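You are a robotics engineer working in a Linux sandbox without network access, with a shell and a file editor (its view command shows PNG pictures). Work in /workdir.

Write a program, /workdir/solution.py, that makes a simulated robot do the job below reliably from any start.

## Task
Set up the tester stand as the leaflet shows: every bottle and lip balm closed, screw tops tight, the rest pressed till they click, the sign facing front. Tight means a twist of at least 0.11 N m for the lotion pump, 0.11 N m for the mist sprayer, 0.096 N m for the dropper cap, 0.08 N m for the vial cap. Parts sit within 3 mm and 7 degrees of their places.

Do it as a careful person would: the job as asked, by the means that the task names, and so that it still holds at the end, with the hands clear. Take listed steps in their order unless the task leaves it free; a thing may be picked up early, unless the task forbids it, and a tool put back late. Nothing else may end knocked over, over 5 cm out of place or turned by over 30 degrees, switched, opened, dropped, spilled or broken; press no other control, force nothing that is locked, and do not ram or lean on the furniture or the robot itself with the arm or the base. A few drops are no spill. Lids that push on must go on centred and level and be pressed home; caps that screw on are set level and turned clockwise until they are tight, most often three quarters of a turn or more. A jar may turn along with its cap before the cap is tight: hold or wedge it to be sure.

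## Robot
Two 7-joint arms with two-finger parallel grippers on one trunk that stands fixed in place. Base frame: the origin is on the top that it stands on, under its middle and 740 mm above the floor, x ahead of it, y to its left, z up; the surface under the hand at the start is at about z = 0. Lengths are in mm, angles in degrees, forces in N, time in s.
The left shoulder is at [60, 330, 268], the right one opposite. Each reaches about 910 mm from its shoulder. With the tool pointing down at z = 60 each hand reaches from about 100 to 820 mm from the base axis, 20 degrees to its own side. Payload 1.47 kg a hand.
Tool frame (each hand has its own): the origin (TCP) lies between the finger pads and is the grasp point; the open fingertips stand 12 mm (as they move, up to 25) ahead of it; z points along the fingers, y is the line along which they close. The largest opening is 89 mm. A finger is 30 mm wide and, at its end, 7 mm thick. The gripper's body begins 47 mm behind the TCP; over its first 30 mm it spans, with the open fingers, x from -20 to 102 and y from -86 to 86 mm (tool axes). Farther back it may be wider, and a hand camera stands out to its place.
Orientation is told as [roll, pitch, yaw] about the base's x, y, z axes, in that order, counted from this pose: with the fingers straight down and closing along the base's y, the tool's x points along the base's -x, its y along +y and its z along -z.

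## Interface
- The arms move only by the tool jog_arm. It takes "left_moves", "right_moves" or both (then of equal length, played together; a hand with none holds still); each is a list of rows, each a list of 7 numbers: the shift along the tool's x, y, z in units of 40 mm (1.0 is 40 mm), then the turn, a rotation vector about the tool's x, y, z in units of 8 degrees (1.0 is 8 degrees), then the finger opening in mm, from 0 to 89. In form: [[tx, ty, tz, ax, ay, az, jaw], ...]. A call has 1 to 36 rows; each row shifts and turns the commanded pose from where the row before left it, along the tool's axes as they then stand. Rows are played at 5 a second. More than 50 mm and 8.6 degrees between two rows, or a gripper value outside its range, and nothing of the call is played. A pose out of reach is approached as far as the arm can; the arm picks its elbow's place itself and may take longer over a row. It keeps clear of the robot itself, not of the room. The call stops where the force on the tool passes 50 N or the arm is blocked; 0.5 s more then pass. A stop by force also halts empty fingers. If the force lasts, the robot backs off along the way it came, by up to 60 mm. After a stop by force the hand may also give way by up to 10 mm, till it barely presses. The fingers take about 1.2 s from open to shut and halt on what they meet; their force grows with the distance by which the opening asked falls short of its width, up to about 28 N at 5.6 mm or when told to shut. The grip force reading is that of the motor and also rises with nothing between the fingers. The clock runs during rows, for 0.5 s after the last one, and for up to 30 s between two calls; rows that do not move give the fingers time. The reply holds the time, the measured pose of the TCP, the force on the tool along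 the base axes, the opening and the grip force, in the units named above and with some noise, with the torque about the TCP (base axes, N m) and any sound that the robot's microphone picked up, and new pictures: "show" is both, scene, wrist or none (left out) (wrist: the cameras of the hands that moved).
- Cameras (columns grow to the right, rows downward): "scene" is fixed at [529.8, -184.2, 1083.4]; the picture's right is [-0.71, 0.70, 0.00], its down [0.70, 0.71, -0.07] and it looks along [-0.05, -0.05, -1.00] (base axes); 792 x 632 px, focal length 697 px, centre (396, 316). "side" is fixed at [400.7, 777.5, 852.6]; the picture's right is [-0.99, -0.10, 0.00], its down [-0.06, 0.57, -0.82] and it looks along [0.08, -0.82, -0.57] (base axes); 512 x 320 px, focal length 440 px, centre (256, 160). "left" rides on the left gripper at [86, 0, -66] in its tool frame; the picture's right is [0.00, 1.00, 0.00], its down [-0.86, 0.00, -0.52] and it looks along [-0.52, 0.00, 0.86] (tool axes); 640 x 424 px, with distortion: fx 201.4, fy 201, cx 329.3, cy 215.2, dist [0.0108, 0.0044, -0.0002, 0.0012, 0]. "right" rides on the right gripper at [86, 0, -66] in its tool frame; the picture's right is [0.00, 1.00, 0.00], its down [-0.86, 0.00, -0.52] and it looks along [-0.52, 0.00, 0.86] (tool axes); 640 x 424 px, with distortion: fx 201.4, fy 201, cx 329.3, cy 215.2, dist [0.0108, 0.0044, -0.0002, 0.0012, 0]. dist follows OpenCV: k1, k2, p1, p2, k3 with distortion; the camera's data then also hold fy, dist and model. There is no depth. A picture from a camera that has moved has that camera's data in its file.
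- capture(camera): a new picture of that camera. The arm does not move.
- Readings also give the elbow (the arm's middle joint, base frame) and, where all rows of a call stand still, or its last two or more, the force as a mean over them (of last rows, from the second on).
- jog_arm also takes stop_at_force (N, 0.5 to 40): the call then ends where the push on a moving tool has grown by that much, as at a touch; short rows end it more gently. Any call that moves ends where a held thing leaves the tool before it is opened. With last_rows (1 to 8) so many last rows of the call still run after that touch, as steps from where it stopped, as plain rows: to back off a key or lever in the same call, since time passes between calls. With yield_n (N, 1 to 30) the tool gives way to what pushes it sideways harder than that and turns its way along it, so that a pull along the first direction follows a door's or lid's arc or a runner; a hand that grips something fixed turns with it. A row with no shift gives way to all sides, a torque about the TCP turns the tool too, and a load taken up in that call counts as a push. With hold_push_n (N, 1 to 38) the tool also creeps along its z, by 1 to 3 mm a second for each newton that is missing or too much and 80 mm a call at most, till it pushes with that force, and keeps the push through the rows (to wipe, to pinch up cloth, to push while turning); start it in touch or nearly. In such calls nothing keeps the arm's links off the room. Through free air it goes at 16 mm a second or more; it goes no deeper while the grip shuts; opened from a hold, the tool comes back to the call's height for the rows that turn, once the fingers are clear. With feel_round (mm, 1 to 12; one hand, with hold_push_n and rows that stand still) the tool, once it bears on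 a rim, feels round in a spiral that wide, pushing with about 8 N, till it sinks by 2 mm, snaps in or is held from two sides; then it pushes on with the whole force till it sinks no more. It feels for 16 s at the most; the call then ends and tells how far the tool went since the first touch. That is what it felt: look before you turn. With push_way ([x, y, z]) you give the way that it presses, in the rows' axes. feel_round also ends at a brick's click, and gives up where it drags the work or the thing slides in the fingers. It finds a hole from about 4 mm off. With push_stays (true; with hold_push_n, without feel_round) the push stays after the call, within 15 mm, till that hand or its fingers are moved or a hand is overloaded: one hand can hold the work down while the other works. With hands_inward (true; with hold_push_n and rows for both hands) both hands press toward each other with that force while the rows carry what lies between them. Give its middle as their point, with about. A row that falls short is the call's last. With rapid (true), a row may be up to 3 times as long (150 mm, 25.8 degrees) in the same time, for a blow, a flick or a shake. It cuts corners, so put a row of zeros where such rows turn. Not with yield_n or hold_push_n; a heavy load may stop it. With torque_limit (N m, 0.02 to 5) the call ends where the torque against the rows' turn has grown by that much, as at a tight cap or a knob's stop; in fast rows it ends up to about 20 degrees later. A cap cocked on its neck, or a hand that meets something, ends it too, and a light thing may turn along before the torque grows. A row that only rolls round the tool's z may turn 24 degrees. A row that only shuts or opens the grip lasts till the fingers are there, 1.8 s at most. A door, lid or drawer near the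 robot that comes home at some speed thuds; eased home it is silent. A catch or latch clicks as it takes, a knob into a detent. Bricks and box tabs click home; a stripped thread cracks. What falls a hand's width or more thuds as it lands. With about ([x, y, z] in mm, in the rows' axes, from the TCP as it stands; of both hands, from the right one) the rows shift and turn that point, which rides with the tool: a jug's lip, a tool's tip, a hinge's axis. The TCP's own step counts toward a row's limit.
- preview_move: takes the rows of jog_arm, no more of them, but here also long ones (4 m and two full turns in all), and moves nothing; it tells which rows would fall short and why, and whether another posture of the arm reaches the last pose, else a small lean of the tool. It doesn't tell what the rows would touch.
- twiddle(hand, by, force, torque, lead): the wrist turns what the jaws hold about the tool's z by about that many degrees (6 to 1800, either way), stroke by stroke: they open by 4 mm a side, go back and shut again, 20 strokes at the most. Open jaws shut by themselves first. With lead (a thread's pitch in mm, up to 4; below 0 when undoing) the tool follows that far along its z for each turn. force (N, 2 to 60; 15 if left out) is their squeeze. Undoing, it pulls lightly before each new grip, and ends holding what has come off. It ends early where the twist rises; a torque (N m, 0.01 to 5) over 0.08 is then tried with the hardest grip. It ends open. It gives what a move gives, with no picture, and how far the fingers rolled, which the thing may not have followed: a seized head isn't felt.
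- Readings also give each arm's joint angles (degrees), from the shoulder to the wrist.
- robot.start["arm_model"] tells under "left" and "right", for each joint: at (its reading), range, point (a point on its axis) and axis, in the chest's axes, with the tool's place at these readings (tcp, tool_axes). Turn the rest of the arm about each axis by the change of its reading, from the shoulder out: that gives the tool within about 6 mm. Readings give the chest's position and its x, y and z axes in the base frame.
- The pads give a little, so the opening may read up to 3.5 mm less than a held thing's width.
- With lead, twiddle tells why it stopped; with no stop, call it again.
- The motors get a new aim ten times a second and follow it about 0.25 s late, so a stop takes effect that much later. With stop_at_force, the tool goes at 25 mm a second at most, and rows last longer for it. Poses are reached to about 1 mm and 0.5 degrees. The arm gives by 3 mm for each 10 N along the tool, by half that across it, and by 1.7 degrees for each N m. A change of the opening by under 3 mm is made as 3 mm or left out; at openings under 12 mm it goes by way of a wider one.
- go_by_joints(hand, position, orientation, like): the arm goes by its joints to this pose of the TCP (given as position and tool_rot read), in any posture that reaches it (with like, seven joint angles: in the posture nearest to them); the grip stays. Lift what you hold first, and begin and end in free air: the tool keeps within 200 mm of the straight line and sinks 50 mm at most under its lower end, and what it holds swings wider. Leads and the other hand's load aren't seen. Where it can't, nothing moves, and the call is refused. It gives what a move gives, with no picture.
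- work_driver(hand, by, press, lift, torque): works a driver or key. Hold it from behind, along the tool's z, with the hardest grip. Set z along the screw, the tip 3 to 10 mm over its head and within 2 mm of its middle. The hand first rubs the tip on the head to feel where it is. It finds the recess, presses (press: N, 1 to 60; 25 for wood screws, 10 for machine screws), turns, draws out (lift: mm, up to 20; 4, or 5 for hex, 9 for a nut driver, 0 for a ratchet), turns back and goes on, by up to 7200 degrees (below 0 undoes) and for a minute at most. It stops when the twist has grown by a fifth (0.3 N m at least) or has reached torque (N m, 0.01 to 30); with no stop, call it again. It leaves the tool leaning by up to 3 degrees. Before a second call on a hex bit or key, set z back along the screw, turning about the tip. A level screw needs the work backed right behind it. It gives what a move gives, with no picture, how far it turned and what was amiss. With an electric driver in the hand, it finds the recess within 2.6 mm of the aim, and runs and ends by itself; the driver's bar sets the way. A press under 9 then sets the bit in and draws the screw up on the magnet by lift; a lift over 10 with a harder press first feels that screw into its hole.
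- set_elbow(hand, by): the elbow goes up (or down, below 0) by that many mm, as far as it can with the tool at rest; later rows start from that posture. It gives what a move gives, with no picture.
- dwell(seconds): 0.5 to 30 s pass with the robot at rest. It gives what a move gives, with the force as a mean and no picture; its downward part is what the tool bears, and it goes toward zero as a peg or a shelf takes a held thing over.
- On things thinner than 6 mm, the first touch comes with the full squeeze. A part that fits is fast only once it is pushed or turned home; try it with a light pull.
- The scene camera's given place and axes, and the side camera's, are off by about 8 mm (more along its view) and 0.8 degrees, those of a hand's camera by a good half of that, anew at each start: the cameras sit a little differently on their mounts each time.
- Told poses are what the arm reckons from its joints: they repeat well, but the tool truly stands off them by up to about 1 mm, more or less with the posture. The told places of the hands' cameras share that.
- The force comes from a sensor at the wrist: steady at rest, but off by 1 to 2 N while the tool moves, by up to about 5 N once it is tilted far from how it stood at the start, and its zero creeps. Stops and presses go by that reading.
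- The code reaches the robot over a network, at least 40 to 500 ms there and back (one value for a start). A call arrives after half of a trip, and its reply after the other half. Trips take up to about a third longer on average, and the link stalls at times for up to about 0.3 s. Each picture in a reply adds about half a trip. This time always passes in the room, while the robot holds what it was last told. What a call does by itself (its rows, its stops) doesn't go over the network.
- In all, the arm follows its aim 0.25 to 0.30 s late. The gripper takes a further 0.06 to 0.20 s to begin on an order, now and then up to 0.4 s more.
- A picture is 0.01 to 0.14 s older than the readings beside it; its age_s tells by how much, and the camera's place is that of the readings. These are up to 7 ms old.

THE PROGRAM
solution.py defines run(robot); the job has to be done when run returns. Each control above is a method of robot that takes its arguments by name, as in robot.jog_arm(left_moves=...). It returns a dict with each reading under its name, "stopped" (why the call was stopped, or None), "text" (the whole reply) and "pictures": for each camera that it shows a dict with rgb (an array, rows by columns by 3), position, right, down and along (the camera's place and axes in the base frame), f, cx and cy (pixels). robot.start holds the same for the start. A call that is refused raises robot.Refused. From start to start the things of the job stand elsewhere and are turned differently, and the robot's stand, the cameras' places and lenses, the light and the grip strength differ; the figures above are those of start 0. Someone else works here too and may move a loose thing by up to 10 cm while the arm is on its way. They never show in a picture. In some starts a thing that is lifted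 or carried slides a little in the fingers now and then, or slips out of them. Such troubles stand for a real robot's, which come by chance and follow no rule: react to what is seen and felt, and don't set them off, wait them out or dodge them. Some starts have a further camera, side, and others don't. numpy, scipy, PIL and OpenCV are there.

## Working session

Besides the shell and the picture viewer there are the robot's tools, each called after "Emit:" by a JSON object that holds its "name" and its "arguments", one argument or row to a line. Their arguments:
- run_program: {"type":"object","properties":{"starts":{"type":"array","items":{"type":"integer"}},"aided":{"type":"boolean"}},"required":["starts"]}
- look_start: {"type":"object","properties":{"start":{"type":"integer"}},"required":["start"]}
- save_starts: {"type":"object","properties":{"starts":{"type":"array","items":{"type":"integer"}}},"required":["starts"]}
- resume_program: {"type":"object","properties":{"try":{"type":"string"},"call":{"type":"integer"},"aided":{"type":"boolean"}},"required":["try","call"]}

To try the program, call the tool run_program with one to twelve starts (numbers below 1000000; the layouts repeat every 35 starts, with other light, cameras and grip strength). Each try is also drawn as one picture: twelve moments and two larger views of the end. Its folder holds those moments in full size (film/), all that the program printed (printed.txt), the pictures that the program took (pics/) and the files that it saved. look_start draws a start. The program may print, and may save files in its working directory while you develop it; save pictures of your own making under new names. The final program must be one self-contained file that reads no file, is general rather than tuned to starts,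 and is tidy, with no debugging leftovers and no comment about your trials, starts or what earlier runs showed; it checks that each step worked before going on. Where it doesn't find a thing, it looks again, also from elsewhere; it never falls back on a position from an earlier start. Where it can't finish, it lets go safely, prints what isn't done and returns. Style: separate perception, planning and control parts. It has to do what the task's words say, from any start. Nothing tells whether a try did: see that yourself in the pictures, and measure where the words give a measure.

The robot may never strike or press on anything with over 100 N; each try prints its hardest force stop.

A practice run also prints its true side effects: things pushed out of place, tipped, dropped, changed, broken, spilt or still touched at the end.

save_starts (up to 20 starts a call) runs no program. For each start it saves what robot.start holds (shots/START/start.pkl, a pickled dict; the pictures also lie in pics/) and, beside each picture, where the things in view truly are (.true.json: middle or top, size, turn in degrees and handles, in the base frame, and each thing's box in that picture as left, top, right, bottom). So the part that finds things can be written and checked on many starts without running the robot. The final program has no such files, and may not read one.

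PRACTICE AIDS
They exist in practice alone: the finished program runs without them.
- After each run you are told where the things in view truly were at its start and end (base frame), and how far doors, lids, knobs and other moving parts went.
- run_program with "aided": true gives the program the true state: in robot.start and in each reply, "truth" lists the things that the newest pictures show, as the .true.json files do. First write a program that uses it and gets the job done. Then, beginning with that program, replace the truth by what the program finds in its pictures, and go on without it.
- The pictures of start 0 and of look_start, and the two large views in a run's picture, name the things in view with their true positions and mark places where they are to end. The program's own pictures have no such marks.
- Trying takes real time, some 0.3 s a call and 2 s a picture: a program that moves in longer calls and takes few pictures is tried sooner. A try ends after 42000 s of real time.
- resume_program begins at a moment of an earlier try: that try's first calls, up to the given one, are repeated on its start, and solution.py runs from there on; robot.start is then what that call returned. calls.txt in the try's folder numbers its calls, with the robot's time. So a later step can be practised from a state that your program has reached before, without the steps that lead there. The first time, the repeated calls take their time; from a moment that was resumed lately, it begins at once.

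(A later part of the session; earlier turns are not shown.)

```bash
cd /workdir/dev; cat src/i_job.py
```

```text
from h_skills import *
# ======================================================================================================================
# THE JOB
# ======================================================================================================================


class Job:
    """The leaflet's steps, in its order."""

    TRIES, AWKWARD = 5, 20.0

    def __init__(self, robot):
        self.rig = Rig(robot)
        self.scout = Scout(self.rig)
        self.skills = Skills(self.rig, self.scout)
        self.way_back = None                     # the stroke and the pose with which the held part was taken

    @property
    def world(self):
        return self.rig.world

    def plan(self, name, source, without=()):
        """How the right hand would take a part from source to its place; without names parts to leave out."""
        hand, there = self.rig.right, resting_place(self.world, name)
        room = self.rig.room(hand, [name, *without], [(name, source), (name, there)], handled=name)
        return plan_setting(hand.arm, room, name, hand.joints, source)

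    def cost_onward(self, name, pose, without=()):
        transfer = self.plan(name, pose, without)
        return transfer.cost if transfer else np.inf

    def take(self, hand, name, transfer):
        d = lambda st: (round(azimuth(st.low[:3, 0]) - 135), round(np.degrees(np.arcsin(st.low[2, 0]))), st.opening, round(float(st.cost), 1))  # DEBUG
        print("PLAN", name, f"{transfer.cost:.1f}", hand.side, f"span{transfer.span:.0f}", transfer.hold[:3, 3], d(transfer.pick), d(transfer.place))  # DEBUG
        self.way_back = transfer.pick, self.world.parts[name]
        self.skills.pick(hand, name, transfer)

    def stage(self, hand, name, limit):
        """Moves a part to where, and turns it to how, it is easier to take. Returns False if that costs over limit."""
        world, kind, source = self.world, KINDS[name], self.world.parts[name]
        self.rig.park(self.rig.other(hand))
        room, best = self.rig.room(hand, handled=name), None
        for stand_in in stand_ins(kind) if is_lying(source) else [StandIn(kind, kind)]:
            if limit - stand_in.cost > self.AWKWARD - 3 and stand_in.is_free(room, source):
                plan = partial(stand_in.plan, hand.arm, room, hand.joints, source)
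                found = best_leaving(world, name, world.middle(name), plan, partial(self.cost_onward, name),
                                     limit - stand_in.cost)
                best, limit = (found, found[0].cost + stand_in.cost - 2) if found else (best, limit)
        if best:
            self.take(hand, name, best[0])
            self.skills.lay_down(hand, best[0].place, best[1])
        return bool(best)

    def clear_beside(self, name, cost):
        """Moves a neighbour away, if a part is then taken for much less than cost. Tells whether it did."""
        world, pose = self.world, self.world.parts[name]
        gaps = {other: nearest(carry(pose, KINDS[name].skin(6)), carry(its_pose, KINDS[other].skin(6)))
                for other, its_pose in world.others(name, "sign", *world.seated, *world.missing)}
        costs = {other: self.cost_onward(name, pose, [other]) for other in gaps if gaps[other] < 40}
        for other in sorted(costs, key=lambda other: (costs[other], gaps[other])):
            if costs[other] + 10 <= cost:
                self.scout.locate(self.rig.right, other)
                if any(self.stage(hand, other, 2 * self.AWKWARD + 10) for hand in self.rig.hands[::-1]):
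                    return True
        return False

    def fetch_and_set(self, name):
        rig = self.rig
        for moves_left in range(4, -1, -1):
            self.scout.locate(rig.right, name)
            transfer = self.plan(name, self.world.parts[name])
            cost = transfer.cost if transfer else np.inf
            if not (moves_left and cost > self.AWKWARD and (
                    self.stage(rig.right, name, cost - 3) or self.stage(rig.left, name, cost - 8)
                    or self.clear_beside(name, cost))):
                break
        if not transfer:
            raise Trouble(f"no way is found to bring the {name} to its place")
        rig.park(rig.left)
        self.take(rig.right, name, transfer)
        self.skills.set_in_place(rig.right, transfer.place)

    def put_down(self, hand):
        """Leaves what a hand holds where it is best taken up again; else where it came from; else right below."""
        world, kind = self.world, hand.held
        self.skills.check_grip(hand)
        hand.rise()
        room = self.rig.room(hand)
        best = None if kind.length or hand.span != kind.width else best_leaving(
            world, kind.name, hand.pose[:3, 3],
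            lambda pose: plan_placing(hand.arm, room, kind, hand.joints, hand.hold, pose, floor_at(world, kind, pose)),
            lambda pose: min(self.cost_onward(kind.name, pose), 60))
        for way in filter(None, (best, self.way_back)):
            try:
                return self.skills.lay_down(hand, *way)
            except Trouble as trouble:
                print(f"Putting down: {trouble}.")
                self.skills.check_grip(hand)
        hand.feel_down(shifted(hand.pose, -UP * hand.height), pace=8.0)
        self.skills.let_go(hand, hand.width + 12)
        world.missing.add(kind.name)

    def let_go_safely(self):
        """Puts down what a hand holds, and brings both hands into free air."""
        for hand in self.rig.hands:
            hand.ease_off()
            try:
                if hand.held:
                    self.put_down(hand)
            except Trouble as trouble:
                print(f"Putting down: {trouble}.")
            if not hand.held and hand.rise_to is not None and hand.jaw == 0 and hand.width > 5:
                hand.set_jaw(hand.width + 9)
            hand.rise()

    def do_step(self, name):
        world, kind, hand = self.world, KINDS[name], self.rig.right
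        for _ in range(self.TRIES):
            if name in world.closed or kind.on and kind.on not in world.closed:
                return
            try:
                print("STEP", name)  # DEBUG
                if name not in world.seated:
                    self.fetch_and_set(name)
                if name not in world.closed:
                    (self.skills.screw if kind.twist else self.skills.press)(hand, name)
            except Trouble as trouble:
                print(f"Trouble: {trouble}.")
                self.let_go_safely()

    def carry_out(self):
        self.scout.survey()
        for name in KINDS:
            self.do_step(name)
        self.rig.park(self.rig.right)


def run(robot):
    job = Job(robot)
    try:
        job.carry_out()
    except (Trouble, robot.Refused) as trouble:
        print(f"Giving up: {trouble}.")
        job.let_go_safely()
    undone = [name for name in KINDS if not job.world or name not in job.world.closed]
    print("Not done: " + ", ".join(undone) + "." if undone else "The stand is set up.")
```

```bash
cd /workdir/dev; cat src/h_skills.py
```

```text
from g_scout import *
# ======================================================================================================================
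# CONTROL: taking, setting, screwing and pressing
# ======================================================================================================================


class Skills:
    """What a hand does with one part. Each skill checks its own result and raises Trouble where that is amiss."""

    NEAR = 28.0                                  # the height above a grip from which the last look is taken
    LEAD, TURNING_PUSH, HARDEST_PRESS = 3.0, 17.0, 42.0

    def __init__(self, rig, scout):
        self.rig, self.scout = rig, scout
        self.turned = {}                         # how far each top has been screwed since it was set on

    @property
    def world(self):
        return self.rig.world

    def sight(self, views, name):
        """Corrects a loose part's pose from new views, and makes sure that it has not been moved away.

        The last view counts most, since the arm's own errors are there the most like those at the grip.
        """
        world, kind, screens = self.world, KINDS[name], world_screens(self.world, name)
        spread = spread_of(kind, world.parts[name])
        fit = fit_part(views, kind, world.parts[name], screens, spread)
        last = fit_part(views[-1:], kind, fit.pose, screens, np.minimum(spread / 2, 0.6), reaches=(2.0, 1.3))
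        print("SIGHT", name, f"{fit.share:.2f} {last.share:.2f} n{last.count} d{fit.doubt:.2f}", carry(last.pose, UP * kind.middle) - world.middle(name))  # DEBUG
        if last.count > 15 and last.share < 0.35:
            raise Trouble(f"the {name} is no longer where it was")
        world.parts[name] = last.pose

    def grip_pose(self, name, transfer):
        """Where the tool has to be to take a part as planned, now that its pose is known better."""
        kind, pose = KINDS[name], self.world.parts[name]
        low = tool_for(transfer.pick.low, transfer.hold, pose, keep_heading=kind.length > 0)
        return shifted(low, UP * max(floor_at(self.world, kind, pose) - pad_bottom(low, transfer.span), 0))

    def reach_round(self, hand, low, name):
        """Lowers the open fingers on both sides of a part."""
        for height in (12.0, 0.0):
            if hand.feel_down(shifted(low, UP * height), pace=3.0, force=4.0) + height > 2.5 and hand.stopped:
                raise Trouble(f"the fingers met something on their way down to the {name}")

    def pick(self, hand, name, transfer):
        rig, world, kind, stroke = self.rig, self.world, KINDS[name], transfer.pick
        rig.approach(hand, stroke)
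        views = [rig.view(hand.side)]
        self.sight(views, name)
        hand.glide(shifted(self.grip_pose(name, transfer), UP * self.NEAR))
        views.append(rig.view(hand.side))
        self.sight(views, name)
        low = self.grip_pose(name, transfer)
        free = rig.room(hand, handled=name).fits(shifted(low, UP * 0.5), stroke.opening)
        if not free and apart(low, stroke.low)[0] > 2.5:
            raise Trouble(f"there is no room for the fingers at the {name}")
        self.reach_round(hand, low, name)
        hand.set_jaw(0)
        felt = min(set(COVERS) - world.seated, key=lambda cover: abs(KINDS[cover].width - hand.width), default=name)
        if name in COVERS and felt != name and transfer.span == kind.width and hand.grips(KINDS[felt].width):
            world.swap(*COVERS)
            hand.set_jaw(stroke.opening)
            raise Trouble(f"the {name} turns out to be the {felt}")
        if not (hand.grips(transfer.span) or is_askew(transfer.hold) and hand.width > kind.width - 4):
            width = hand.width
            hand.set_jaw(stroke.opening)
            raise Trouble(f"the fingers closed to {width:.0f} mm where the {name} should be")
        source = world.parts.pop(name)
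        hand.held, hand.hold = kind, between_jaws(kind, np.linalg.inv(hand.pose) @ source)
        hand.span, hand.downward = transfer.span, None
        hand.rise()
        spread = TAKEN_LYING_SPREAD if is_lying(source) else TAKEN_STANDING_SPREAD
        self.measure_hold(hand, [rig.view(hand.side)], spread)

    def check_grip(self, hand):
        """Makes sure that the part is still between the fingers as it was; if it is gone, it is sought below them."""
        kind, below = hand.held, hand.pose[:3, 3]
        if hand.grips(hand.span):
            return
        if hand.width > 2 and hand.grips(hand.width):
            hand.span = hand.width
            if is_askew(hand.hold):
                return
            raise Trouble(f"the {kind.name} has slid out of its grip")
        hand.held, below[2] = None, self.world.ground(below) + kind.width / 2
        self.world.parts[kind.name] = along(below - [kind.middle, 0, 0], direction(0.0))
        self.world.missing.add(kind.name)
        raise Trouble(f"the {kind.name} slipped out of the fingers")

    def measure_hold(self, hand, views, spread=CARRIED_SPREAD):
        """Looks how a part is held. It slides downwards if at all; when just taken, it may be off along its axis."""
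        self.check_grip(hand)
        if is_askew(hand.hold):
            return
        down, axis, before = unit(-UP @ hand.pose[:3, :3] * [1, 0, 1]), hand.hold[:3, 2], hand.downward
        ways = [down, axis, -axis] if before is None else [down, unit(down + before), before]
        fit = fit_hold([view.in_tool_frame() for view in views], hand.held, hand.hold, spread, ways)
        print("HOLD", f"{fit.near:.2f} n{fit.count} d{fit.doubt:.2f}", carry(fit.pose, UP * hand.held.middle) - carry(hand.hold, UP * hand.held.middle), f"{angle_between(fit.pose[:3, 2], hand.hold[:3, 2]):.1f}")  # DEBUG
        hand.hold, hand.downward = fit.pose, down

    def check_way_up(self, hand, views):
        """Makes sure that a cap or a clear cover, which is now upright, has its closed end at the top."""
        kind, views = hand.held, [view.in_tool_frame() for view in views]
        print("WAYUP", top_is_closed(views, kind, hand.hold) if kind.clear else kind.is_cap and hollowness(views, kind, flipped(kind, hand.hold), Screens()))  # DEBUG
        if (kind.clear and top_is_closed(views, kind, hand.hold) < 0
                or kind.is_cap and wrong_way_round(views, kind, hand.hold, Screens())):
            hand.hold = hand.hold @ make_pose(turn(1, 180.0), UP * kind.height)
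            raise Trouble(f"the {kind.name} is held upside down")

    def bring(self, hand, stroke):
        """Carries the held part to the top of a stroke, and looks whether it has slid on the way."""
        self.rig.approach(hand, stroke)
        self.measure_hold(hand, [self.rig.view(hand.side)])

    def let_go(self, hand, opening):
        """Opens the fingers on a part that rests on something, and withdraws."""
        self.world.parts[hand.held.name] = hand.pose @ hand.hold
        hand.held = None
        hand.set_jaw(opening)
        hand.rise()

    def lay_down(self, hand, stroke, pose):
        """Leaves the held part loose, at about that pose."""
        kind = hand.held
        self.bring(hand, stroke)
        low, room = tool_for(stroke.low, hand.hold, pose, keep_heading=kind.length > 0), self.rig.room(hand)
        if is_askew(hand.hold) or not (room.fits(shifted(low, UP * 2.5), stroke.opening)
                                       and can_reach(hand.arm, room, hand.joints, low)):
            low = stroke.low
        hand.move(shifted(low, UP * 8), pace=5.0, stop_at_force=4.0)
        if not hand.stopped:
            spare = pad_bottom(low, hand.span) - floor_at(self.world, kind, pose)
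            hand.feel_down(shifted(low, -UP * np.clip(spare, 3, 15)))
        self.let_go(hand, stroke.opening)

    def setting_pose(self, hand, stroke):
        """Where the tool has to be to set the held part in place, as it is now held."""
        kind, target, room = hand.held, resting_place(self.world, hand.held.name), self.rig.room(hand)
        low = tool_for(stroke.low, hand.hold, target, keep_heading=kind.length > 0)
        distance, angle = apart(low, stroke.low)
        free = room.fits(shifted(low, UP * 2.5), stroke.opening) and can_reach(hand.arm, room, hand.joints, low)
        if pad_bottom(low, kind.width) < target[2, 3] + kind.reach - 3 or not free and max(distance, angle) > 3:
            raise Trouble(f"the {kind.name} has shifted too far in the fingers")
        return low

    def aim(self, hand, stroke):
        """Looks past the held part at its place. Returns the tool pose that sets it there."""
        rig, world, kind = self.rig, self.world, hand.held
        low, depth = self.setting_pose(hand, stroke), entry_depth(kind)
        rim = carry(resting_place(world, kind.name), ring(kind.width / 2, depth, 12))

        def screens_at(pose):
            return (hand_screens(pose, hand.width) + part_screens(kind, pose @ hand.hold) + world_screens(world, kind.on))

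        views = []
        for pose in plan_peeks(hand.arm, rig.room(hand), hand.joints, shifted(low, UP * (depth + 8)), hand.opening,
                               hand.load, rim, screens_at):
            hand.glide(pose)
            views.append(rig.view(hand.side))
        self.measure_hold(hand, views)
        self.check_way_up(hand, views)
        if not kind.on:
            self.measure_stand(views)
        elif not self.measure_seated(views, kind.on):
            raise Trouble(f"the {kind.on} is not seen in its place")
        return self.setting_pose(hand, stroke)

    def measure_stand(self, views):
        stand, share = fit_stand(views, self.world.stand, world_screens(self.world))
        print("STAND", f"{share:.2f}", stand[:3, 3] - self.world.stand[:3, 3])  # DEBUG
        if share < 0.3:
            raise Trouble("the stand is not where it was")
        self.world.stand = stand

    def measure_seated(self, views, name):
        """Corrects the pose of a part in the stand. Tells whether the views show it there."""
        fit = fit_seated(views, self.world, name)
        print("SEATED", name, f"{fit.share:.2f} n{fit.count} d{fit.doubt:.2f}", fit.pose[:3, 3] - self.world.parts[name][:3, 3], carry(np.linalg.inv(self.world.stand), fit.pose[:3, 3]))  # DEBUG
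        if fit.share > 0.3 and fit.count > 15:
            self.world.parts[name] = fit.pose
        return self.world.parts[name] is fit.pose

    def confirm_seated(self, hand, name):
        """Makes sure that a part is in its place: by a look from where the hand is, or else from the front."""
        if not (self.measure_seated([self.rig.view(hand.side)], name)
                or self.measure_seated(self.scout.look_at_seated(hand, name), name)):
            self.mark_lost(name)
            raise Trouble(f"the {name} is not seen in its place")

    def lower(self, hand, low):
        """Lowers the held part towards the tool pose low till it meets something. Returns how far above low that is."""
        kind = hand.held
        force, pace = (3.0, 0.7) if kind.on else (6.0, 1.1)
        for height, speed in ((engagement(kind) + 3, 2.5 * pace), (-6.0, pace)):
            if hand.height > low[2, 3] + height + 1.5:
                hand.feel_down(shifted(low, UP * height), speed, force)
                self.check_grip(hand)
                if hand.stopped:
                    print("INSERT", kind.name, f"gap {hand.height - low[2, 3]:.1f} foot {(hand.pose @ hand.hold)[2, 3]:.1f}", hand.pose[:2, 3] - low[:2, 3])  # DEBUG
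                    return hand.height - low[2, 3]
        raise Trouble(f"the {kind.name} found nothing to rest on")

    def insert(self, hand, stroke, low):
        """Lowers the held part till it rests in its place. Where it meets a rim, it tries again a little to the side.

        A screw top is not lifted for that, since it would take its bottle along if it has caught the thread.
        """
        kind = hand.held
        slack = max(0.45 * engagement(kind), 2.5)
        hand.glide(shifted(low, UP * (entry_depth(kind) + 7)))
        gap = self.lower(hand, low)
        for offset in np.vstack([np.zeros(3), ring(1.0, 0, 6)[[3, 0, 2, 5, 4, 1]], ring(1.9, 0, 10), ring(2.8, 0, 12)]):
            if gap < slack:
                return
            if not offset.any():
                self.measure_hold(hand, [self.rig.view(hand.side)])
                before, low = low, self.setting_pose(hand, stroke)
                gap = (hand.pose @ hand.hold)[2, 3] - (low @ hand.hold)[2, 3]
                if gap < slack or max(apart(before, low)) < 1:
                    continue
            if kind.twist and gap < engagement(kind) + 4:
                return hand.feel_round(3.5)
            aim = shifted(low, turn(2, azimuth(low[:3, 1]) + 90) @ offset)
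            hand.glide(shifted(hand.pose, UP * 3), pace=3.0)
            hand.glide(shifted(aim, UP * (gap + 3)), pace=2.0)
            gap = self.lower(hand, aim)
        if gap >= slack:
            raise Trouble(f"the {kind.name} does not go into its place")

    def set_in_place(self, hand, stroke):
        world, kind, name = self.world, hand.held, hand.held.name
        self.bring(hand, stroke)
        low = self.aim(hand, stroke)
        clicks = hand.clicks
        self.insert(hand, stroke, low)
        self.let_go(hand, stroke.opening)
        world.parts[name], self.turned[name] = resting_place(world, name), 0.0
        world.seated.add(name)
        if hand.clicks > clicks and not kind.twist or not kind.on:
            self.mark_closed(name)
        self.confirm_seated(hand, name)

    def mark_closed(self, name):
        self.world.parts[name] = shifted(self.world.parts[name], -UP * KINDS[name].travel)
        self.world.closed.add(name)

    def mark_lost(self, name):
        self.world.seated.discard(name)
        self.world.closed.discard(name)
        self.world.missing.add(name)

    def come_over(self, hand, name, stroke):
        """Brings the empty hand over a part in the stand. Returns the stroke's low pose, corrected by a look."""
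        before = self.world.parts[name][:3, 3]
        self.rig.approach(hand, stroke)
        hand.glide(shifted(stroke.low, UP * self.NEAR))
        self.measure_seated([self.rig.view(hand.side)], name)
        return shifted(stroke.low, (self.world.parts[name][:3, 3] - before) * [1, 1, 0])

    def screw(self, hand, name):
        """Turns a top till the twist is well over what it needs, pushing down so that its bottle stays put.

        A top that binds before it has gone a turn is cocked; it is turned back to find its thread.
        """
        kind, world, turned, binds = KINDS[name], self.world, self.turned, 0
        stroke, arc = plan_turning(hand.arm, self.rig.room(hand, handled=name), kind, world.parts[name], hand.joints)
        low, limit = self.come_over(hand, name, stroke), turned[name] + 1300

        def grip_at(angle):
            return low @ upright(UP * np.clip(self.LEAD * turned[name] / 360, 0, kind.travel), angle)

        self.reach_round(hand, grip_at(0.0), name)
        while turned[name] < limit and binds < 4:
            tare = hand.force
            hand.set_jaw(0)
            if not hand.grips(kind.width):
                raise Trouble(f"the fingers do not find the {name}")
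            push = self.TURNING_PUSH + 5 * (turned[name] > 850)
            for share in (0.6, 1.0):
                hand.bear_down(share * push, tare)
            angle = hand.roll(arc, self.LEAD, pace=6.0, torque_limit=1.5 * kind.twist)
            stopped = bool(hand.stopped)
            hand.ease_off()
            turned[name] += angle
            print("SCREW", name, round(turned[name]), f"sunk {low[2, 3] - hand.height:.1f}", stopped)  # DEBUG
            tight = stopped and turned[name] > 360
            if stopped and not tight:
                binds, angle = binds + 1, angle + hand.roll(-angle - 10, self.LEAD, torque_limit=3 * kind.twist)
                turned[name] = max(turned[name] - arc, 0.0)
            hand.set_jaw(stroke.opening)
            if tight:
                hand.rise()
                return self.mark_closed(name)
            if angle > 100:
                hand.glide(grip_at(angle / 2))
            hand.glide(grip_at(0.0))
        raise Trouble(f"the {name} does not get tight")

    def press(self, hand, name):
        """Presses a top with the shut fingertips, harder and harder, till it clicks."""
        kind, world = KINDS[name], self.world
        stroke = plan_pressing(hand.arm, self.rig.room(hand, [name]), kind, world.parts[name], hand.joints)
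        low = self.come_over(hand, name, stroke)
        hand.glide(shifted(low, UP * 6), rest=2)
        tare, clicks = hand.force, hand.clicks
        first = hand.feel_down(shifted(low, -UP * 8)) - 8
        if not hand.stopped:
            self.mark_lost(name)
            raise Trouble(f"the fingertips do not find the {name}")
        for force in np.arange(10.0, self.HARDEST_PRESS + 1, 8.0):
            if hand.clicks == clicks:
                hand.bear_down(force, tare)
        hand.ease_off()
        hand.move(shifted(low, UP * (first + 1)))  # DEBUG
        last = hand.feel_down(shifted(low, -UP * 10)) - 10  # DEBUG
        print("PRESS", name, f"first {first:.1f} last {last:.1f} top {hand.height - fingertip(0):.1f}", hand.clicks - clicks)  # DEBUG
        hand.rise()
        if hand.clicks == clicks:
            raise Trouble(f"the {name} does not click")
        self.mark_closed(name)
```

```bash
cd /workdir/dev; cat src/g_scout.py src/f_control.py
```

```text
from f_control import *
# ======================================================================================================================
# CONTROL: looking for things
# ======================================================================================================================


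class Scout:
    """Moves the hands' cameras about to keep the world up to date."""

    ROUNDS = ({"left": ((210, -50), (330, -60), (350, 110)),
               "right": ((-320, -20), (-170, -20), (-20, -40), (120, 0), (240, 60))},
              {"left": ((420, 10), (290, 150), (270, -130)),
               "right": ((-390, 90), (-250, -130), (-230, 110), (-60, -140), (90, -140), (170, 130))})
    OVER_PARTS, OVER_LEAFLET, LOOKING_JAW = 120.0, 280.0, 56.0

    def __init__(self, rig):
        self.rig, self.looks = rig, dict.fromkeys(KINDS, 0)

    @property
    def world(self):
        return self.rig.world

    def look_at(self, hand, points, sights, distance, room, screens=Screens()):
        """Views of the points from about these directions; those that cannot be had are left out."""
        views = []
        hand.rise()
        hand.set_jaw(max(hand.jaw, self.LOOKING_JAW))
        for sight in sights:
            joints = plan_view(hand.arm, room, hand.joints, hand.opening, points, sight, distance, screens)
            try:
                if joints is not None:
                    self.rig.travel(hand, joints, room)
                    views.append(self.rig.view(hand.side))
            except Trouble as trouble:
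                print(f"A view is left out: {trouble}.")
        return views

    def look_down(self, hand, spots):
        """Views from well above spots on the bench."""
        room = self.rig.room(hand, blanket=self.OVER_LEAFLET if self.world.leaflet is None else self.OVER_PARTS)
        return [view for spot in spots for view in self.look_at(hand, spot[None], [-UP], 250.0, room)]

    def look_round(self, spots):
        """Views of the whole bench."""
        views = []
        for hand in self.rig.hands:
            if hand is self.rig.right or self.world.parts:
                self.rig.park(self.rig.other(hand))
            views += self.look_down(hand, carry(self.world.stand, [(x, y, MAT_TOP) for x, y in spots[hand.side]]))
        return views

    def first_glance(self):
        """Finds the stand roughly in the first pictures, or else in new ones from higher up."""
        rig = self.rig
        views = [rig.as_view(camera, picture) for camera, picture in rig.robot.start["pictures"].items()]
        for _ in range(3):
            stand = spot_stand(views)
            if stand is not None:
                return World(stand, find_leaflet(views, stand))
            for hand in rig.hands:
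                hand.glide(shifted(hand.pose, UP * 50))
            views = [rig.view(camera) for camera in ("scene", "left", "right")]
        raise Trouble("the stand is not to be seen")

    def survey(self):
        """Finds the stand, the leaflet and the parts, and calibrates the hands' cameras on the stand's edges."""
        rig, views = self.rig, []
        world, lenses = self.first_glance(), [hand.lens for hand in rig.hands]
        rig.world = world
        for spots in self.ROUNDS:
            views += self.look_round(spots)
            world.stand, share = fit_stand_afresh(views, world.stand, world_screens(world), lenses)
            print("CALIBRATE", f"{share:.2f}", world.stand[:3, 3], *[lens.round(2).tolist() for lens in lenses])  # DEBUG
            leaflet = find_leaflet(views, world.stand)
            world.leaflet = world.leaflet if leaflet is None else leaflet
            self.find(views, [name for name in KINDS if name not in world.parts])
            print("SURVEY", world.missing, {n: carry(np.linalg.inv(world.stand), world.middle(n)).round().tolist() + [round(azimuth(p[:3, 2])) * int(is_lying(p)), round(angle_between(p[:3, 2], UP))] for n, p in world.parts.items()})  # DEBUG
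            if share > 0.5 and leaflet is not None and not world.missing:
                break
        if share < 0.4 or world.leaflet is None:
            raise Trouble("the stand and the leaflet cannot be measured")
        room = rig.room(rig.right, blanket=self.OVER_PARTS if world.missing else Room.NOTHING)
        for across, heading, elevation in ((60, 150, -50), (60, 60, -70), (-60, 10, -50), (-40, -90, -60)):
            point = carry(world.stand, [(across, 0, HIGH_TOP)])
            views += self.look_at(rig.right, point, [world.stand[:3, :3] @ direction(heading, elevation)], 150.0, room)
        world.stand, share = fit_stand(views, world.stand, world_screens(world), (3, 3, 0.3, 0.5), (3, 2, 1.5, 1.5), lenses)
        print("CALIBRATE", f"{share:.2f}", world.stand[:3, 3], *[lens.round(2).tolist() for lens in lenses])  # DEBUG

    def find(self, views, wanted, centre=None, radius=np.inf):
        """Updates the world from the views, searching them afresh for the wanted parts."""
        world = self.world
        if not views:
            return
        if "sign" in wanted:
            known = [world.parts["sign"]] if "sign" in world.parts else []
            poses = (sign_pose(views, world, pose) for pose in [*known, find_sign(views, world.stand)] if pose is not None)
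            pose = next((pose for pose in poses if pose is not None), None)
            world.missing = world.missing - {"sign"} if pose is not None else world.missing | {"sign"}
            world.parts.update({} if pose is None else {"sign": pose})
        take_stock(views, world, [name for name in wanted if name != "sign"], centre, radius)

    def look_closely(self, hand, name):
        """Views of a loose part from two sides, of a lying one towards its ends; of a small grey one from a third side.

        Each time that a part is looked at anew, the sides are turned on a little.
        """
        world, kind = self.world, KINDS[name]
        pose, middle = world.parts[name], world.middle(name)
        across = pose[:3, 2] if is_lying(pose) else np.cross(UP, middle - hand.arm.shoulder)
        first = azimuth(pose[:3, 1] if kind.length else across) + (0, 25, -25)[self.looks[name] % 3]
        sides = (0, 90, 180) if kind.height < 35 and kind.paints[0][1] in GREYS else (0, 180)
        self.looks[name] += 1
        distance = 150.0 if kind.height < 35 or is_lying(pose) else 200.0
        return self.look_at(hand, carry(pose, kind.skin(12)), direction(first + np.array(sides), -55.0), distance,
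                            self.rig.room(hand), world_screens(world, name))

    def look_at_seated(self, hand, name):
        """Views of a part in the stand from two sides."""
        world = self.world
        sights = direction(azimuth(world.stand[:3, 1]) + np.array([-30, 50]), -50.0)
        return self.look_at(hand, carry(world.parts[name], KINDS[name].skin(12)), sights, 160.0, self.rig.room(hand),
                            world_screens(world, name))

    def search(self, names):
        """Looks for missing parts: first around where they were, then all over the bench."""
        world, hand = self.world, self.rig.right
        for name in names:
            if name in world.missing and name in world.parts:
                centre = world.middle(name) * [1, 1, 0]
                self.rig.park(self.rig.left)
                self.find(self.look_down(hand, centre + ring(70, MAT_TOP, 3)), [name], centre, 160)
        for spots in self.ROUNDS:
            if world.missing & set(names):
                self.find(self.look_round(spots), list(world.missing))

    def locate(self, hand, name):
        """Makes sure where a loose part is and how it lies."""
        for _ in range(3):
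            self.search([name])
            if name in self.world.missing:
                break
            self.rig.park(self.rig.other(hand))
            before = self.world.middle(name)
            self.find(self.look_closely(hand, name), [name], before, 60)
            print("LOCATE", name, self.world.missing, carry(np.linalg.inv(self.world.stand), self.world.middle(name)), self.world.middle(name) - before, f"h{azimuth(self.world.parts[name][:3, 2]):.0f} t{angle_between(self.world.parts[name][:3, 2], UP):.0f}")  # DEBUG
            if name not in self.world.missing and np.linalg.norm(self.world.middle(name) - before) < 30:
                return
        raise Trouble(f"the {name} is not to be found")
from e_planning import *
# ======================================================================================================================
# CONTROL: one hand
# ======================================================================================================================


class Hand:
    """Commands for one arm and its gripper, their latest readings, and what the fingers hold."""

    ROW_SHIFT, ROW_TURN, MOST_ROWS = 40.0, 8.0, 36
    GIVE = np.array([0.25, 0.25, 0.62])          # mm by which the arm gives for each newton
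    SPLAY = 0.35                                 # mm that a pushing tool strays outward for each mm that it gives

    def __init__(self, robot, side):
        self.robot, self.side, self.arm = robot, side, Arm(side)
        self.reading = {**robot.start, "stopped": None}
        self.jaw = min(self.width, WIDEST)
        self.lens = np.zeros(len(LENS_SPREAD))
        self.held, self.hold = None, None        # a part's kind, and its pose in the tool frame
        self.span = 0.0                          # its width between the fingers
        self.downward = None                     # the way down in the tool frame when that pose was last measured
        self.strain = np.zeros(3)                # how far the commanded pose has been pushed past the true one
        self.rise_to = None                      # the height of free air, while the hand is down among things
        self.clicks = 0

    def read(self, name):
        return np.array(self.reading[f"{self.side}_{name}"], float)

    @property
    def pose(self):
        axes = Rotation.from_euler("xyz", self.read("tool_rot"), degrees=True).as_matrix() @ tool_axes(180.0, 0.0)
        return make_pose(axes, self.read("position"))

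    @property
    def height(self):
        return self.read("position")[2]

    @property
    def joints(self):
        return self.read("joint angles")

    @property
    def force(self):
        return self.read("contact_force")

    @property
    def width(self):
        return float(self.read("grip_width"))

    @property
    def opening(self):
        return round(self.width)

    @property
    def stopped(self):
        return self.reading["stopped"]

    @property
    def load(self):
        return carry(self.hold, self.held.skin(8)) if self.held else NO_LOAD

    def grips(self, span):
        return -min(3.6, 0.6 * span) < self.width - span < 1.5 and "left the tool" not in (self.stopped or "")

    def play(self, poses, jaw=None, rest=0, **options):
        """Jogs through the poses, one row each, and then rests for some rows."""
        self.jaw = self.jaw if jaw is None else float(np.clip(jaw, 0, WIDEST))
        rows, last = [], self.pose
        for pose in poses:
            step = np.linalg.inv(last) @ pose
            swing = Rotation.from_matrix(step[:3, :3]).as_rotvec(degrees=True)
            rows.append([*(step[:3, 3] / self.ROW_SHIFT).tolist(), *(swing / self.ROW_TURN).tolist(), self.jaw])
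            last = pose
        rows += [[0.0] * 6 + [self.jaw]] * rest
        self.reading = self.robot.jog_arm(**{f"{self.side}_moves": rows}, **options)
        heard = self.reading["text"].partition("heard:")[2].partition("\n")[0]
        self.clicks += "snap" in heard or "click" in heard
        if self.stopped:
            self.strain = np.zeros(3)

    def move(self, pose, jaw=None, pace=30.0, rest=0, **options):
        """Goes straight to a pose, at most pace mm a row."""
        distance, angle = apart(self.pose, pose)
        count = min(int(max(distance / pace, angle / self.ROW_TURN)) + 1, self.MOST_ROWS - rest)
        self.play(between(self.pose, pose, count), jaw, rest, **options)

    def glide(self, pose, **options):
        """Goes straight to a pose through what should be free air."""
        self.move(pose, **options)
        if self.stopped or apart(self.pose, pose)[0] > 4:
            raise Trouble(f"the {self.side} hand did not get where it was sent ({self.stopped or 'it fell short'})")

    def feel_down(self, pose, pace=0.7, force=3.0):
        """Creeps straight down to a pose till it touches something. Returns by how much it stayed above the pose."""
        drop = self.height - pose[2, 3]
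        count = int(np.clip(drop / pace, 1, self.MOST_ROWS))
        self.play(shifted(pose, UP * np.linspace(drop, 0, count + 1)[1:, None]), stop_at_force=force)
        return self.height - pose[2, 3]

    def feel_round(self, radius):
        """Slides what it holds about on the rim that it bears on, till that sinks in or is held from two sides."""
        self.play([], rest=3, hold_push_n=7.0, feel_round=radius, push_way=(-UP @ self.pose[:3, :3]).tolist())

    def roll(self, by, lead=0.0, pace=8.0, **options):
        """Turns the tool about its own axis, following a thread with that lead. Returns how far it turned."""
        start, angles = self.pose, steps(0, by, max(pace, abs(by) / self.MOST_ROWS + 0.01))[1:]
        self.play(start @ upright(UP * lead * angles[:, None] / 360, angles), **options)
        return by / 2 + wrap(azimuth(start[:3, :3].T @ self.pose[:3, 0]) - by / 2)

    def bear_down(self, force, tare):
        """Corrects the push, so that it is straight down and of that force; tare is the force read with no push."""
        shift = (self.force - tare - UP * force) * self.GIVE
        shift += self.SPLAY * shift[2] * unit((self.pose[:3, 3] - self.arm.shoulder) * [1, 1, 0])
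        self.strain = self.strain + shift
        self.move(shifted(self.pose, shift), pace=3.0, rest=3)

    def ease_off(self):
        if self.strain.any():
            strain, self.strain = self.strain, np.zeros(3)
            self.move(shifted(self.pose, -strain), pace=10.0, rest=1)

    def set_jaw(self, opening):
        if abs(opening - self.jaw) >= 3:
            self.play([], opening, rest=1)

    def rise(self):
        """Goes straight up into free air."""
        self.ease_off()
        if self.rise_to is not None and self.rise_to > self.height + 2:
            self.move(shifted(self.pose, UP * (self.rise_to - self.height)))
        self.rise_to = None

    def swing(self, joints, span=50.0):
        """Swings the joints evenly to a posture; in shorter legs, if the robot refuses one. Tells if it got there."""
        for posture in legs(self.arm, self.joints, joints, span):
            pose = self.arm.tool(posture)
            angles = roll_pitch_yaw(pose[:3, :3] @ tool_axes(180.0, 0.0).T)
            try:
                self.reading = self.robot.go_by_joints(hand=self.side, position=pose[:3, 3].tolist(),
                                                       orientation=angles.tolist(), like=posture.tolist())
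            except self.robot.Refused:
                if span > 20:
                    return self.swing(joints, span / 1.8)
                self.arm.refused.append(posture)
                return False
            if self.stopped:
                raise Trouble(f"the {self.side} arm was stopped on its way ({self.stopped})")
        return True


# ======================================================================================================================
# CONTROL: both arms in free air
# ======================================================================================================================


class Rig:
    """The two hands and the world that they move in. One hand works while the other is parked."""

    PARKING = {"left": ((560, -380, 250), (600, -300, 300)), "right": ((-40, 130, 300), (-120, 100, 320))}

    def __init__(self, robot):
        self.robot, self.world = robot, None
        self.hands = self.left, self.right = Hand(robot, "left"), Hand(robot, "right")
        self.parked = set()

    def other(self, hand):
        return self.left if hand is self.right else self.right

    def room(self, hand, without=(), extra=(), **more):
        other = self.other(hand)
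        return Room(self.world, [*self.world.others(*without), *extra], other.arm.balls(other.joints), **more)

    def as_view(self, camera, picture):
        """A picture that was taken just now, with the parts of the robot that hide things in it."""
        screens = Screens()
        for hand in self.hands:
            screens += arm_screens(hand.arm, hand.joints, with_hand=hand.side != camera)
            if hand.held:
                screens += part_screens(hand.held, hand.pose @ hand.hold, -1.0)
        for hand in self.hands:
            if hand.side == camera:
                return View(picture, hand.lens, screens + hand_screens(hand.pose, hand.width), hand.pose, hand.width)
        return View(picture, np.zeros(len(LENS_SPREAD)), screens)

    def view(self, camera):
        return self.as_view(camera, self.robot.capture(camera=camera)["pictures"][camera])

    def travel(self, hand, joints, room=None):
        """Swings an arm to a posture, around all that is in the way."""
        hand.rise()
        self.parked.discard(hand.side)
        room = room or self.room(hand)
        for least in (0, 45, 45, 0):
            rise = way_up(hand.arm, room, hand.joints, hand.opening, hand.load, least)
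            if rise:
                hand.move(shifted(hand.pose, UP * rise))
            way = route(hand.arm, room, hand.joints, joints, hand.opening, hand.load)
            if way and all(map(hand.swing, way)):
                return
        raise Trouble(f"the {hand.side} arm finds no free way")

    def approach(self, hand, stroke):
        """Brings a hand to the top of a stroke."""
        if not hand.held:
            hand.rise()
            hand.set_jaw(stroke.opening)
        self.travel(hand, stroke.joints)
        hand.rise_to = stroke.high[2, 3]

    def park(self, hand):
        if hand.side not in self.parked:
            hand.rise()
            room = self.room(hand)
            joints = plan_rest(hand.arm, room, hand.joints, carry(self.world.stand, self.PARKING[hand.side]))
            if joints is None:
                raise Trouble(f"there is no room to park the {hand.side} arm")
            self.travel(hand, joints, room)
            self.parked.add(hand.side)
```

```bash
cd /workdir/dev; cat src/c_things.py
```

```text
from b_robot import *
# ======================================================================================================================
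# MODELS: the things. The stand's frame has its origin on the bench under the stand's middle, x along the rows of holes
# from the lotion's end, and y towards the back.
# ======================================================================================================================

MAT, MAT_TOP = (-360.0, 360.0, -180.0, 140.0), 8.0
STAND_HALF_LENGTH, STAND_HALF_DEPTH, STAND_STEP, LOW_TOP, HIGH_TOP = 130.0, 75.2, -15.2, 30.0, 50.0
BACK_ROW, FRONT_ROW, SLOT_ROW = 16.4, -43.6, 60.5
SLOT_HALF_LENGTH, SLOT_HALF_WIDTH = 86.0, 3.7
POSTS = [(186, 89.7, 8.2, 5.3, 95), (252, 89.7, 8.2, 5.3, 82), (318.2, 89.7, 8.2, 5.3, 66), (295.2, 21.6, 8.2, 5.3, 20),
         (-185, -55.3, 11.8, 9.1, 16), (-245, -55.3, 11.8, 9.1, 16), (-185, 11.8, 14, 11.2, 16),
         (-245, 11.8, 11.8, 9.1, 16), (-305, 11.8, 11.8, 9.1, 16)]                      # x, y, radius, bore, top
MAT_PRINT = (258.0, 328.0, -175.0, -154.0)
BENCH = (-500.0, 540.0, -222.0, 330.0)           # the part of the bench on which parts are looked for
ROBOT_MAT = (-168.0, 500.0, -305.0, 77.0)        # from the robot's base, along the stand's axes
WALL = 515.0                                     # y of the pin board behind the bench
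LEAFLET_WIDTH, LEAFLET_HEIGHT, LEAFLET_SLOPE = 420.0, 297.0, 60.0


@dataclass(frozen=True, eq=False)
class Kind:
    """A part. Its own frame has the origin at its foot and z along its axis."""

    name: str
    profile: tuple                               # (z, radius) from foot to top
    paints: tuple                                # (z up to which it holds, paint) from foot to top
    band: tuple                                  # the z range that the fingers close on
    reach: float                                 # the lowest z that the fingers may reach while it is set in place
    home: tuple                                  # where its foot belongs, in the stand's frame
    on: str = ""                                 # the part that it closes
    travel: float = 0.0                          # how far it is screwed or pressed down from where it first rests
    twist: float = 0.0                           # N m that make it tight; 0 if it has no thread
    mouth: tuple = ()                            # (z, radius) of its opening
    rings: tuple = ()                            # (z, radius) of further circles that show as edges
    length: float = 0.0                          # only for the flat sign: its extent along x

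    @cached_property
    def height(self):
        return self.profile[-1][0]

    @cached_property
    def middle(self):
        return float(np.mean(self.band))

    @cached_property
    def width(self):
        return 2 * float(np.interp(self.middle, *np.transpose(self.profile)))

    @cached_property
    def clear(self):
        return self.paints[-1][1] == "clear"

    @cached_property
    def is_cap(self):
        """Whether it is a plain cup that shows a mouth at its foot."""
        return self.mouth[:1] == (0,)

    @cached_property
    def stands(self):
        """Whether it can stand on its foot without a holder."""
        return self.profile[0][1] > 5

    @cached_property
    def flanks(self):
        """(slant of its axis, height of its middle) for each way in which it can lie on level ground."""
        corners, found = np.array(self.profile, float), []
        while len(corners) > 1:
            slopes = azimuth(corners[1:] - corners[0])
            end = 1 + np.flatnonzero(slopes > slopes.max() - 0.01)[-1]
            side, slope = corners[end] - corners[0], slopes.max()
            if np.linalg.norm(side) > 4.5:
                found.append((90 - slope, (corners[0] - [self.middle, 0]) @ direction(slope + 90)[:2]))
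            corners = corners[end:]
        return found

    @cached_property
    def rims(self):
        """(z, radius) of the circles at which the profile has a sharp corner, or a ring shows for another reason."""
        corners = np.array([(self.profile[0][0], 0), *self.profile, (self.height, 0)], float)
        sharp = angle_between(*[np.diff(corners, axis=0)[part] for part in (slice(None, -1), slice(1, None))]) > 50
        return [corner for corner in corners[1:-1][sharp] if corner[1] > 4] + list(self.rings)

    @lru_cache(maxsize=None)
    def skin(self, spacing, slimmer=0.0):
        if self.length:
            half = max(self.width / 2 - slimmer, 0.1)
            return box(-self.length / 2, self.length / 2, -half, half, 0, self.height, spacing)
        return lathe([(z, max(radius - slimmer, 1.0)) for z, radius in self.profile], spacing)


def bottle(name, paint, radius, shoulder, neck_start, neck, height, bore, across):
    bulge = (0.3 * shoulder + 0.7 * neck_start, 0.75 * radius + 0.25 * neck)
    profile = ((0, radius - 0.6), (4, radius), (shoulder, radius), bulge, (neck_start, neck), (height, neck))
    return Kind(name, profile, ((height, paint),), (shoulder - 22, shoulder), 22, (across, BACK_ROW, 34),
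                mouth=(height, bore))


COLOURS = ("pink", "yellow", "green", "purple")
KINDS = {kind.name: kind for kind in [
    bottle("lotion bottle", "white", 19.7, 67.5, 77.3, 10.3, 89.7, 8, -92),
    bottle("mist bottle", "teal", 16.7, 60.5, 68, 8.8, 80, 6.5, -24),
    bottle("serum bottle", "amber", 14, 46, 52, 8.5, 64, 5.7, 40),
    bottle("scent vial", "blue", 10.3, 51.3, 51.8, 8.1, 64, 5.5, 98),
    Kind("lotion pump", ((0, 2), (53.5, 2), (59.6, 4.6), (69.2, 4.6), (69.2, 13.3), (83.5, 13.3), (83.5, 9.6),
                         (92.5, 9.6), (92.5, 3), (94.5, 3), (94.5, 7.6), (106.2, 7.6)),
         ((69.1, "white"), (94, "gold"), (106.2, "white")), (70, 83.5), 67, (-92, BACK_ROW, 43.5), "lotion bottle",
         6.2, 0.11),
    Kind("mist sprayer", ((0, 2), (43.4, 2), (49.3, 4.2), (59.6, 4.2), (59.6, 11.8), (73.5, 11.8), (73.5, 8.2),
                          (81.5, 8.2), (81.5, 3.3), (84.8, 3.3), (84.8, 5.8), (96.6, 5.8)),
         ((59.5, "white"), (96.6, "black")), (60, 73.5), 55, (-24, BACK_ROW, 43.7), "mist bottle", 6.2, 0.11),
    Kind("dropper cap", ((0, 1.1), (7.2, 2.9), (44.8, 2.9), (44.8, 11.4), (58.4, 11.4), (58.4, 5.6), (67, 5.6),
                         (73.7, 6.6), (81, 6.6), (84.2, 3.8)), ((44.7, "clear"), (84.2, "white")),
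         (45, 58.4), 42, (40, BACK_ROW, 43), "serum bottle", 6.2, 0.096, rings=((84.2, 3.8),)),
    Kind("roller insert", ((0, 5), (7.7, 5.3), (7.7, 7.5), (14.8, 7.5), (17.5, 4.5), (17.8, 3.6), (21, 1.5)),
         ((17.8, "white"), (21, "silver")), (7.7, 14.8), 7, (98, BACK_ROW, 90.2), "scent vial", 1.1,
         rings=((14.8, 7.5), (16.9, 4.3))),
    Kind("wide cover", ((0, 12.3), (25, 12.3), (26.9, 11.8)), ((26.9, "clear"),),
         (2, 25), 2, (-92, BACK_ROW, 127.5), "lotion pump", 1.2),
    Kind("slim cover", ((0, 10.85), (25, 10.85), (26.9, 10.3)), ((26.9, "clear"),),
         (2, 25), 2, (-24, BACK_ROW, 117.6), "mist sprayer", 1.1),
    Kind("vial cap", ((0, 10.3), (29, 10.3)), ((29, "silver"),),
         (2, 29), 2, (98, BACK_ROW, 86.5), "roller insert", 6.2, 0.08, mouth=(0, 8.2), rings=((0, 8.2),)),
    *[Kind(f"{colour} tube", ((0, 7.6), (1.2, 8.4), (46.7, 8.4), (46.7, 6.8), (59, 6.8), (60, 6)),
           ((0.5, colour), (7.5, "white"), (59.1, colour), (60, "white")), (25, 46.7), 20,
           (-90 + 60 * i, FRONT_ROW, 16), rings=((7.6, 8.4), (59, 6.8))) for i, colour in enumerate(COLOURS)],
    *[Kind(f"{colour} cap", ((0, 8.65), (17, 8.65)), ((17, colour),),
           (2, 17), 2, (-90 + 60 * i, FRONT_ROW, 62.7), f"{colour} tube", 1.2, mouth=(0, 7), rings=((0, 7),))
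      for i, colour in enumerate(COLOURS)],
    Kind("sign", ((0, 2), (110, 2)), ((110, "pink"),), (85, 110), 60, (0, SLOT_ROW, 34), length=170),
]}                                               # in the leaflet's order
COVERS = ("wide cover", "slim cover")
HOLES = {"lotion bottle": 21.0, "mist bottle": 18.0, "serum bottle": 15.0, "scent vial": 11.3,
         **{f"{colour} tube": 9.3 for colour in COLOURS}}                                # radius, by what stands in it


@lru_cache(maxsize=None)
def stack(name, raised=0.0):
    """A part in its place, or raised above it, as one body with all that it sits on. The part's own foot is its origin."""
    kind = KINDS[name]
    if not kind.on:
        return kind
    base = stack(kind.on)
    below = np.array(base.profile) - [kind.home[2] + raised - KINDS[kind.on].home[2], 0]
    skirt = next(i for i, (z, radius) in enumerate(kind.profile) if radius >= np.interp(z + 0.01, *below.T) - 1)
    cut = kind.profile[skirt][0] - 0.01
    profile = [*map(tuple, below[below[:, 0] < cut]), (cut, np.interp(cut, *below.T)), *kind.profile[skirt:]]
    return replace(kind, profile=tuple(profile), rings=tuple(ring for ring in kind.rings if ring[0] > cut + 1))


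@dataclass
class World:
    """What is known: the poses of the stand, the leaflet (the middle of its lower edge) and the parts."""

    stand: np.ndarray
    leaflet: np.ndarray = None
    parts: dict = field(default_factory=dict)
    seated: set = field(default_factory=set)     # the parts that sit in the stand
    closed: set = field(default_factory=set)     # those of them that are screwed tight or pressed home
    missing: set = field(default_factory=set)    # the parts that were not seen where they were thought to be

    def home(self, name):
        """Where a part belongs: on the part that it closes if that is seated, else by the stand's measures."""
        kind = KINDS[name]
        if kind.on in self.seated:
            return shifted(self.parts[kind.on], UP * (kind.home[2] - KINDS[kind.on].home[2]))
        return self.stand @ upright(kind.home)

    def middle(self, name):
        return carry(self.parts[name], UP * KINDS[name].middle)

    def others(self, *names):
        return [(name, pose) for name, pose in self.parts.items() if name not in names]

    def swap(self, a, b):
        """Notes that two parts were taken for each other."""
        self.parts = {{a: b, b: a}.get(name, name): pose for name, pose in self.parts.items()}
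        self.missing = {{a: b, b: a}.get(name, name) for name in self.missing}

    def shut_off(self, point):
        """Whether a point lies inside the stand or under the leaflet."""
        areas = [(self.stand if point[2] < LOW_TOP else None,
                  (-STAND_HALF_LENGTH, STAND_HALF_LENGTH, -STAND_HALF_DEPTH, STAND_HALF_DEPTH)),
                 (self.leaflet, (-LEAFLET_WIDTH / 2, LEAFLET_WIDTH / 2, 0, LEAFLET_HEIGHT))]
        return any(outside(carry(np.linalg.inv(pose), point), area) < 2 for pose, area in areas if pose is not None)

    def ground(self, points):
        """Height of the mat or the bench under points."""
        return self.stand[2, 3] + MAT_TOP * (outside(carry(np.linalg.inv(self.stand), points), MAT) < 0)
```

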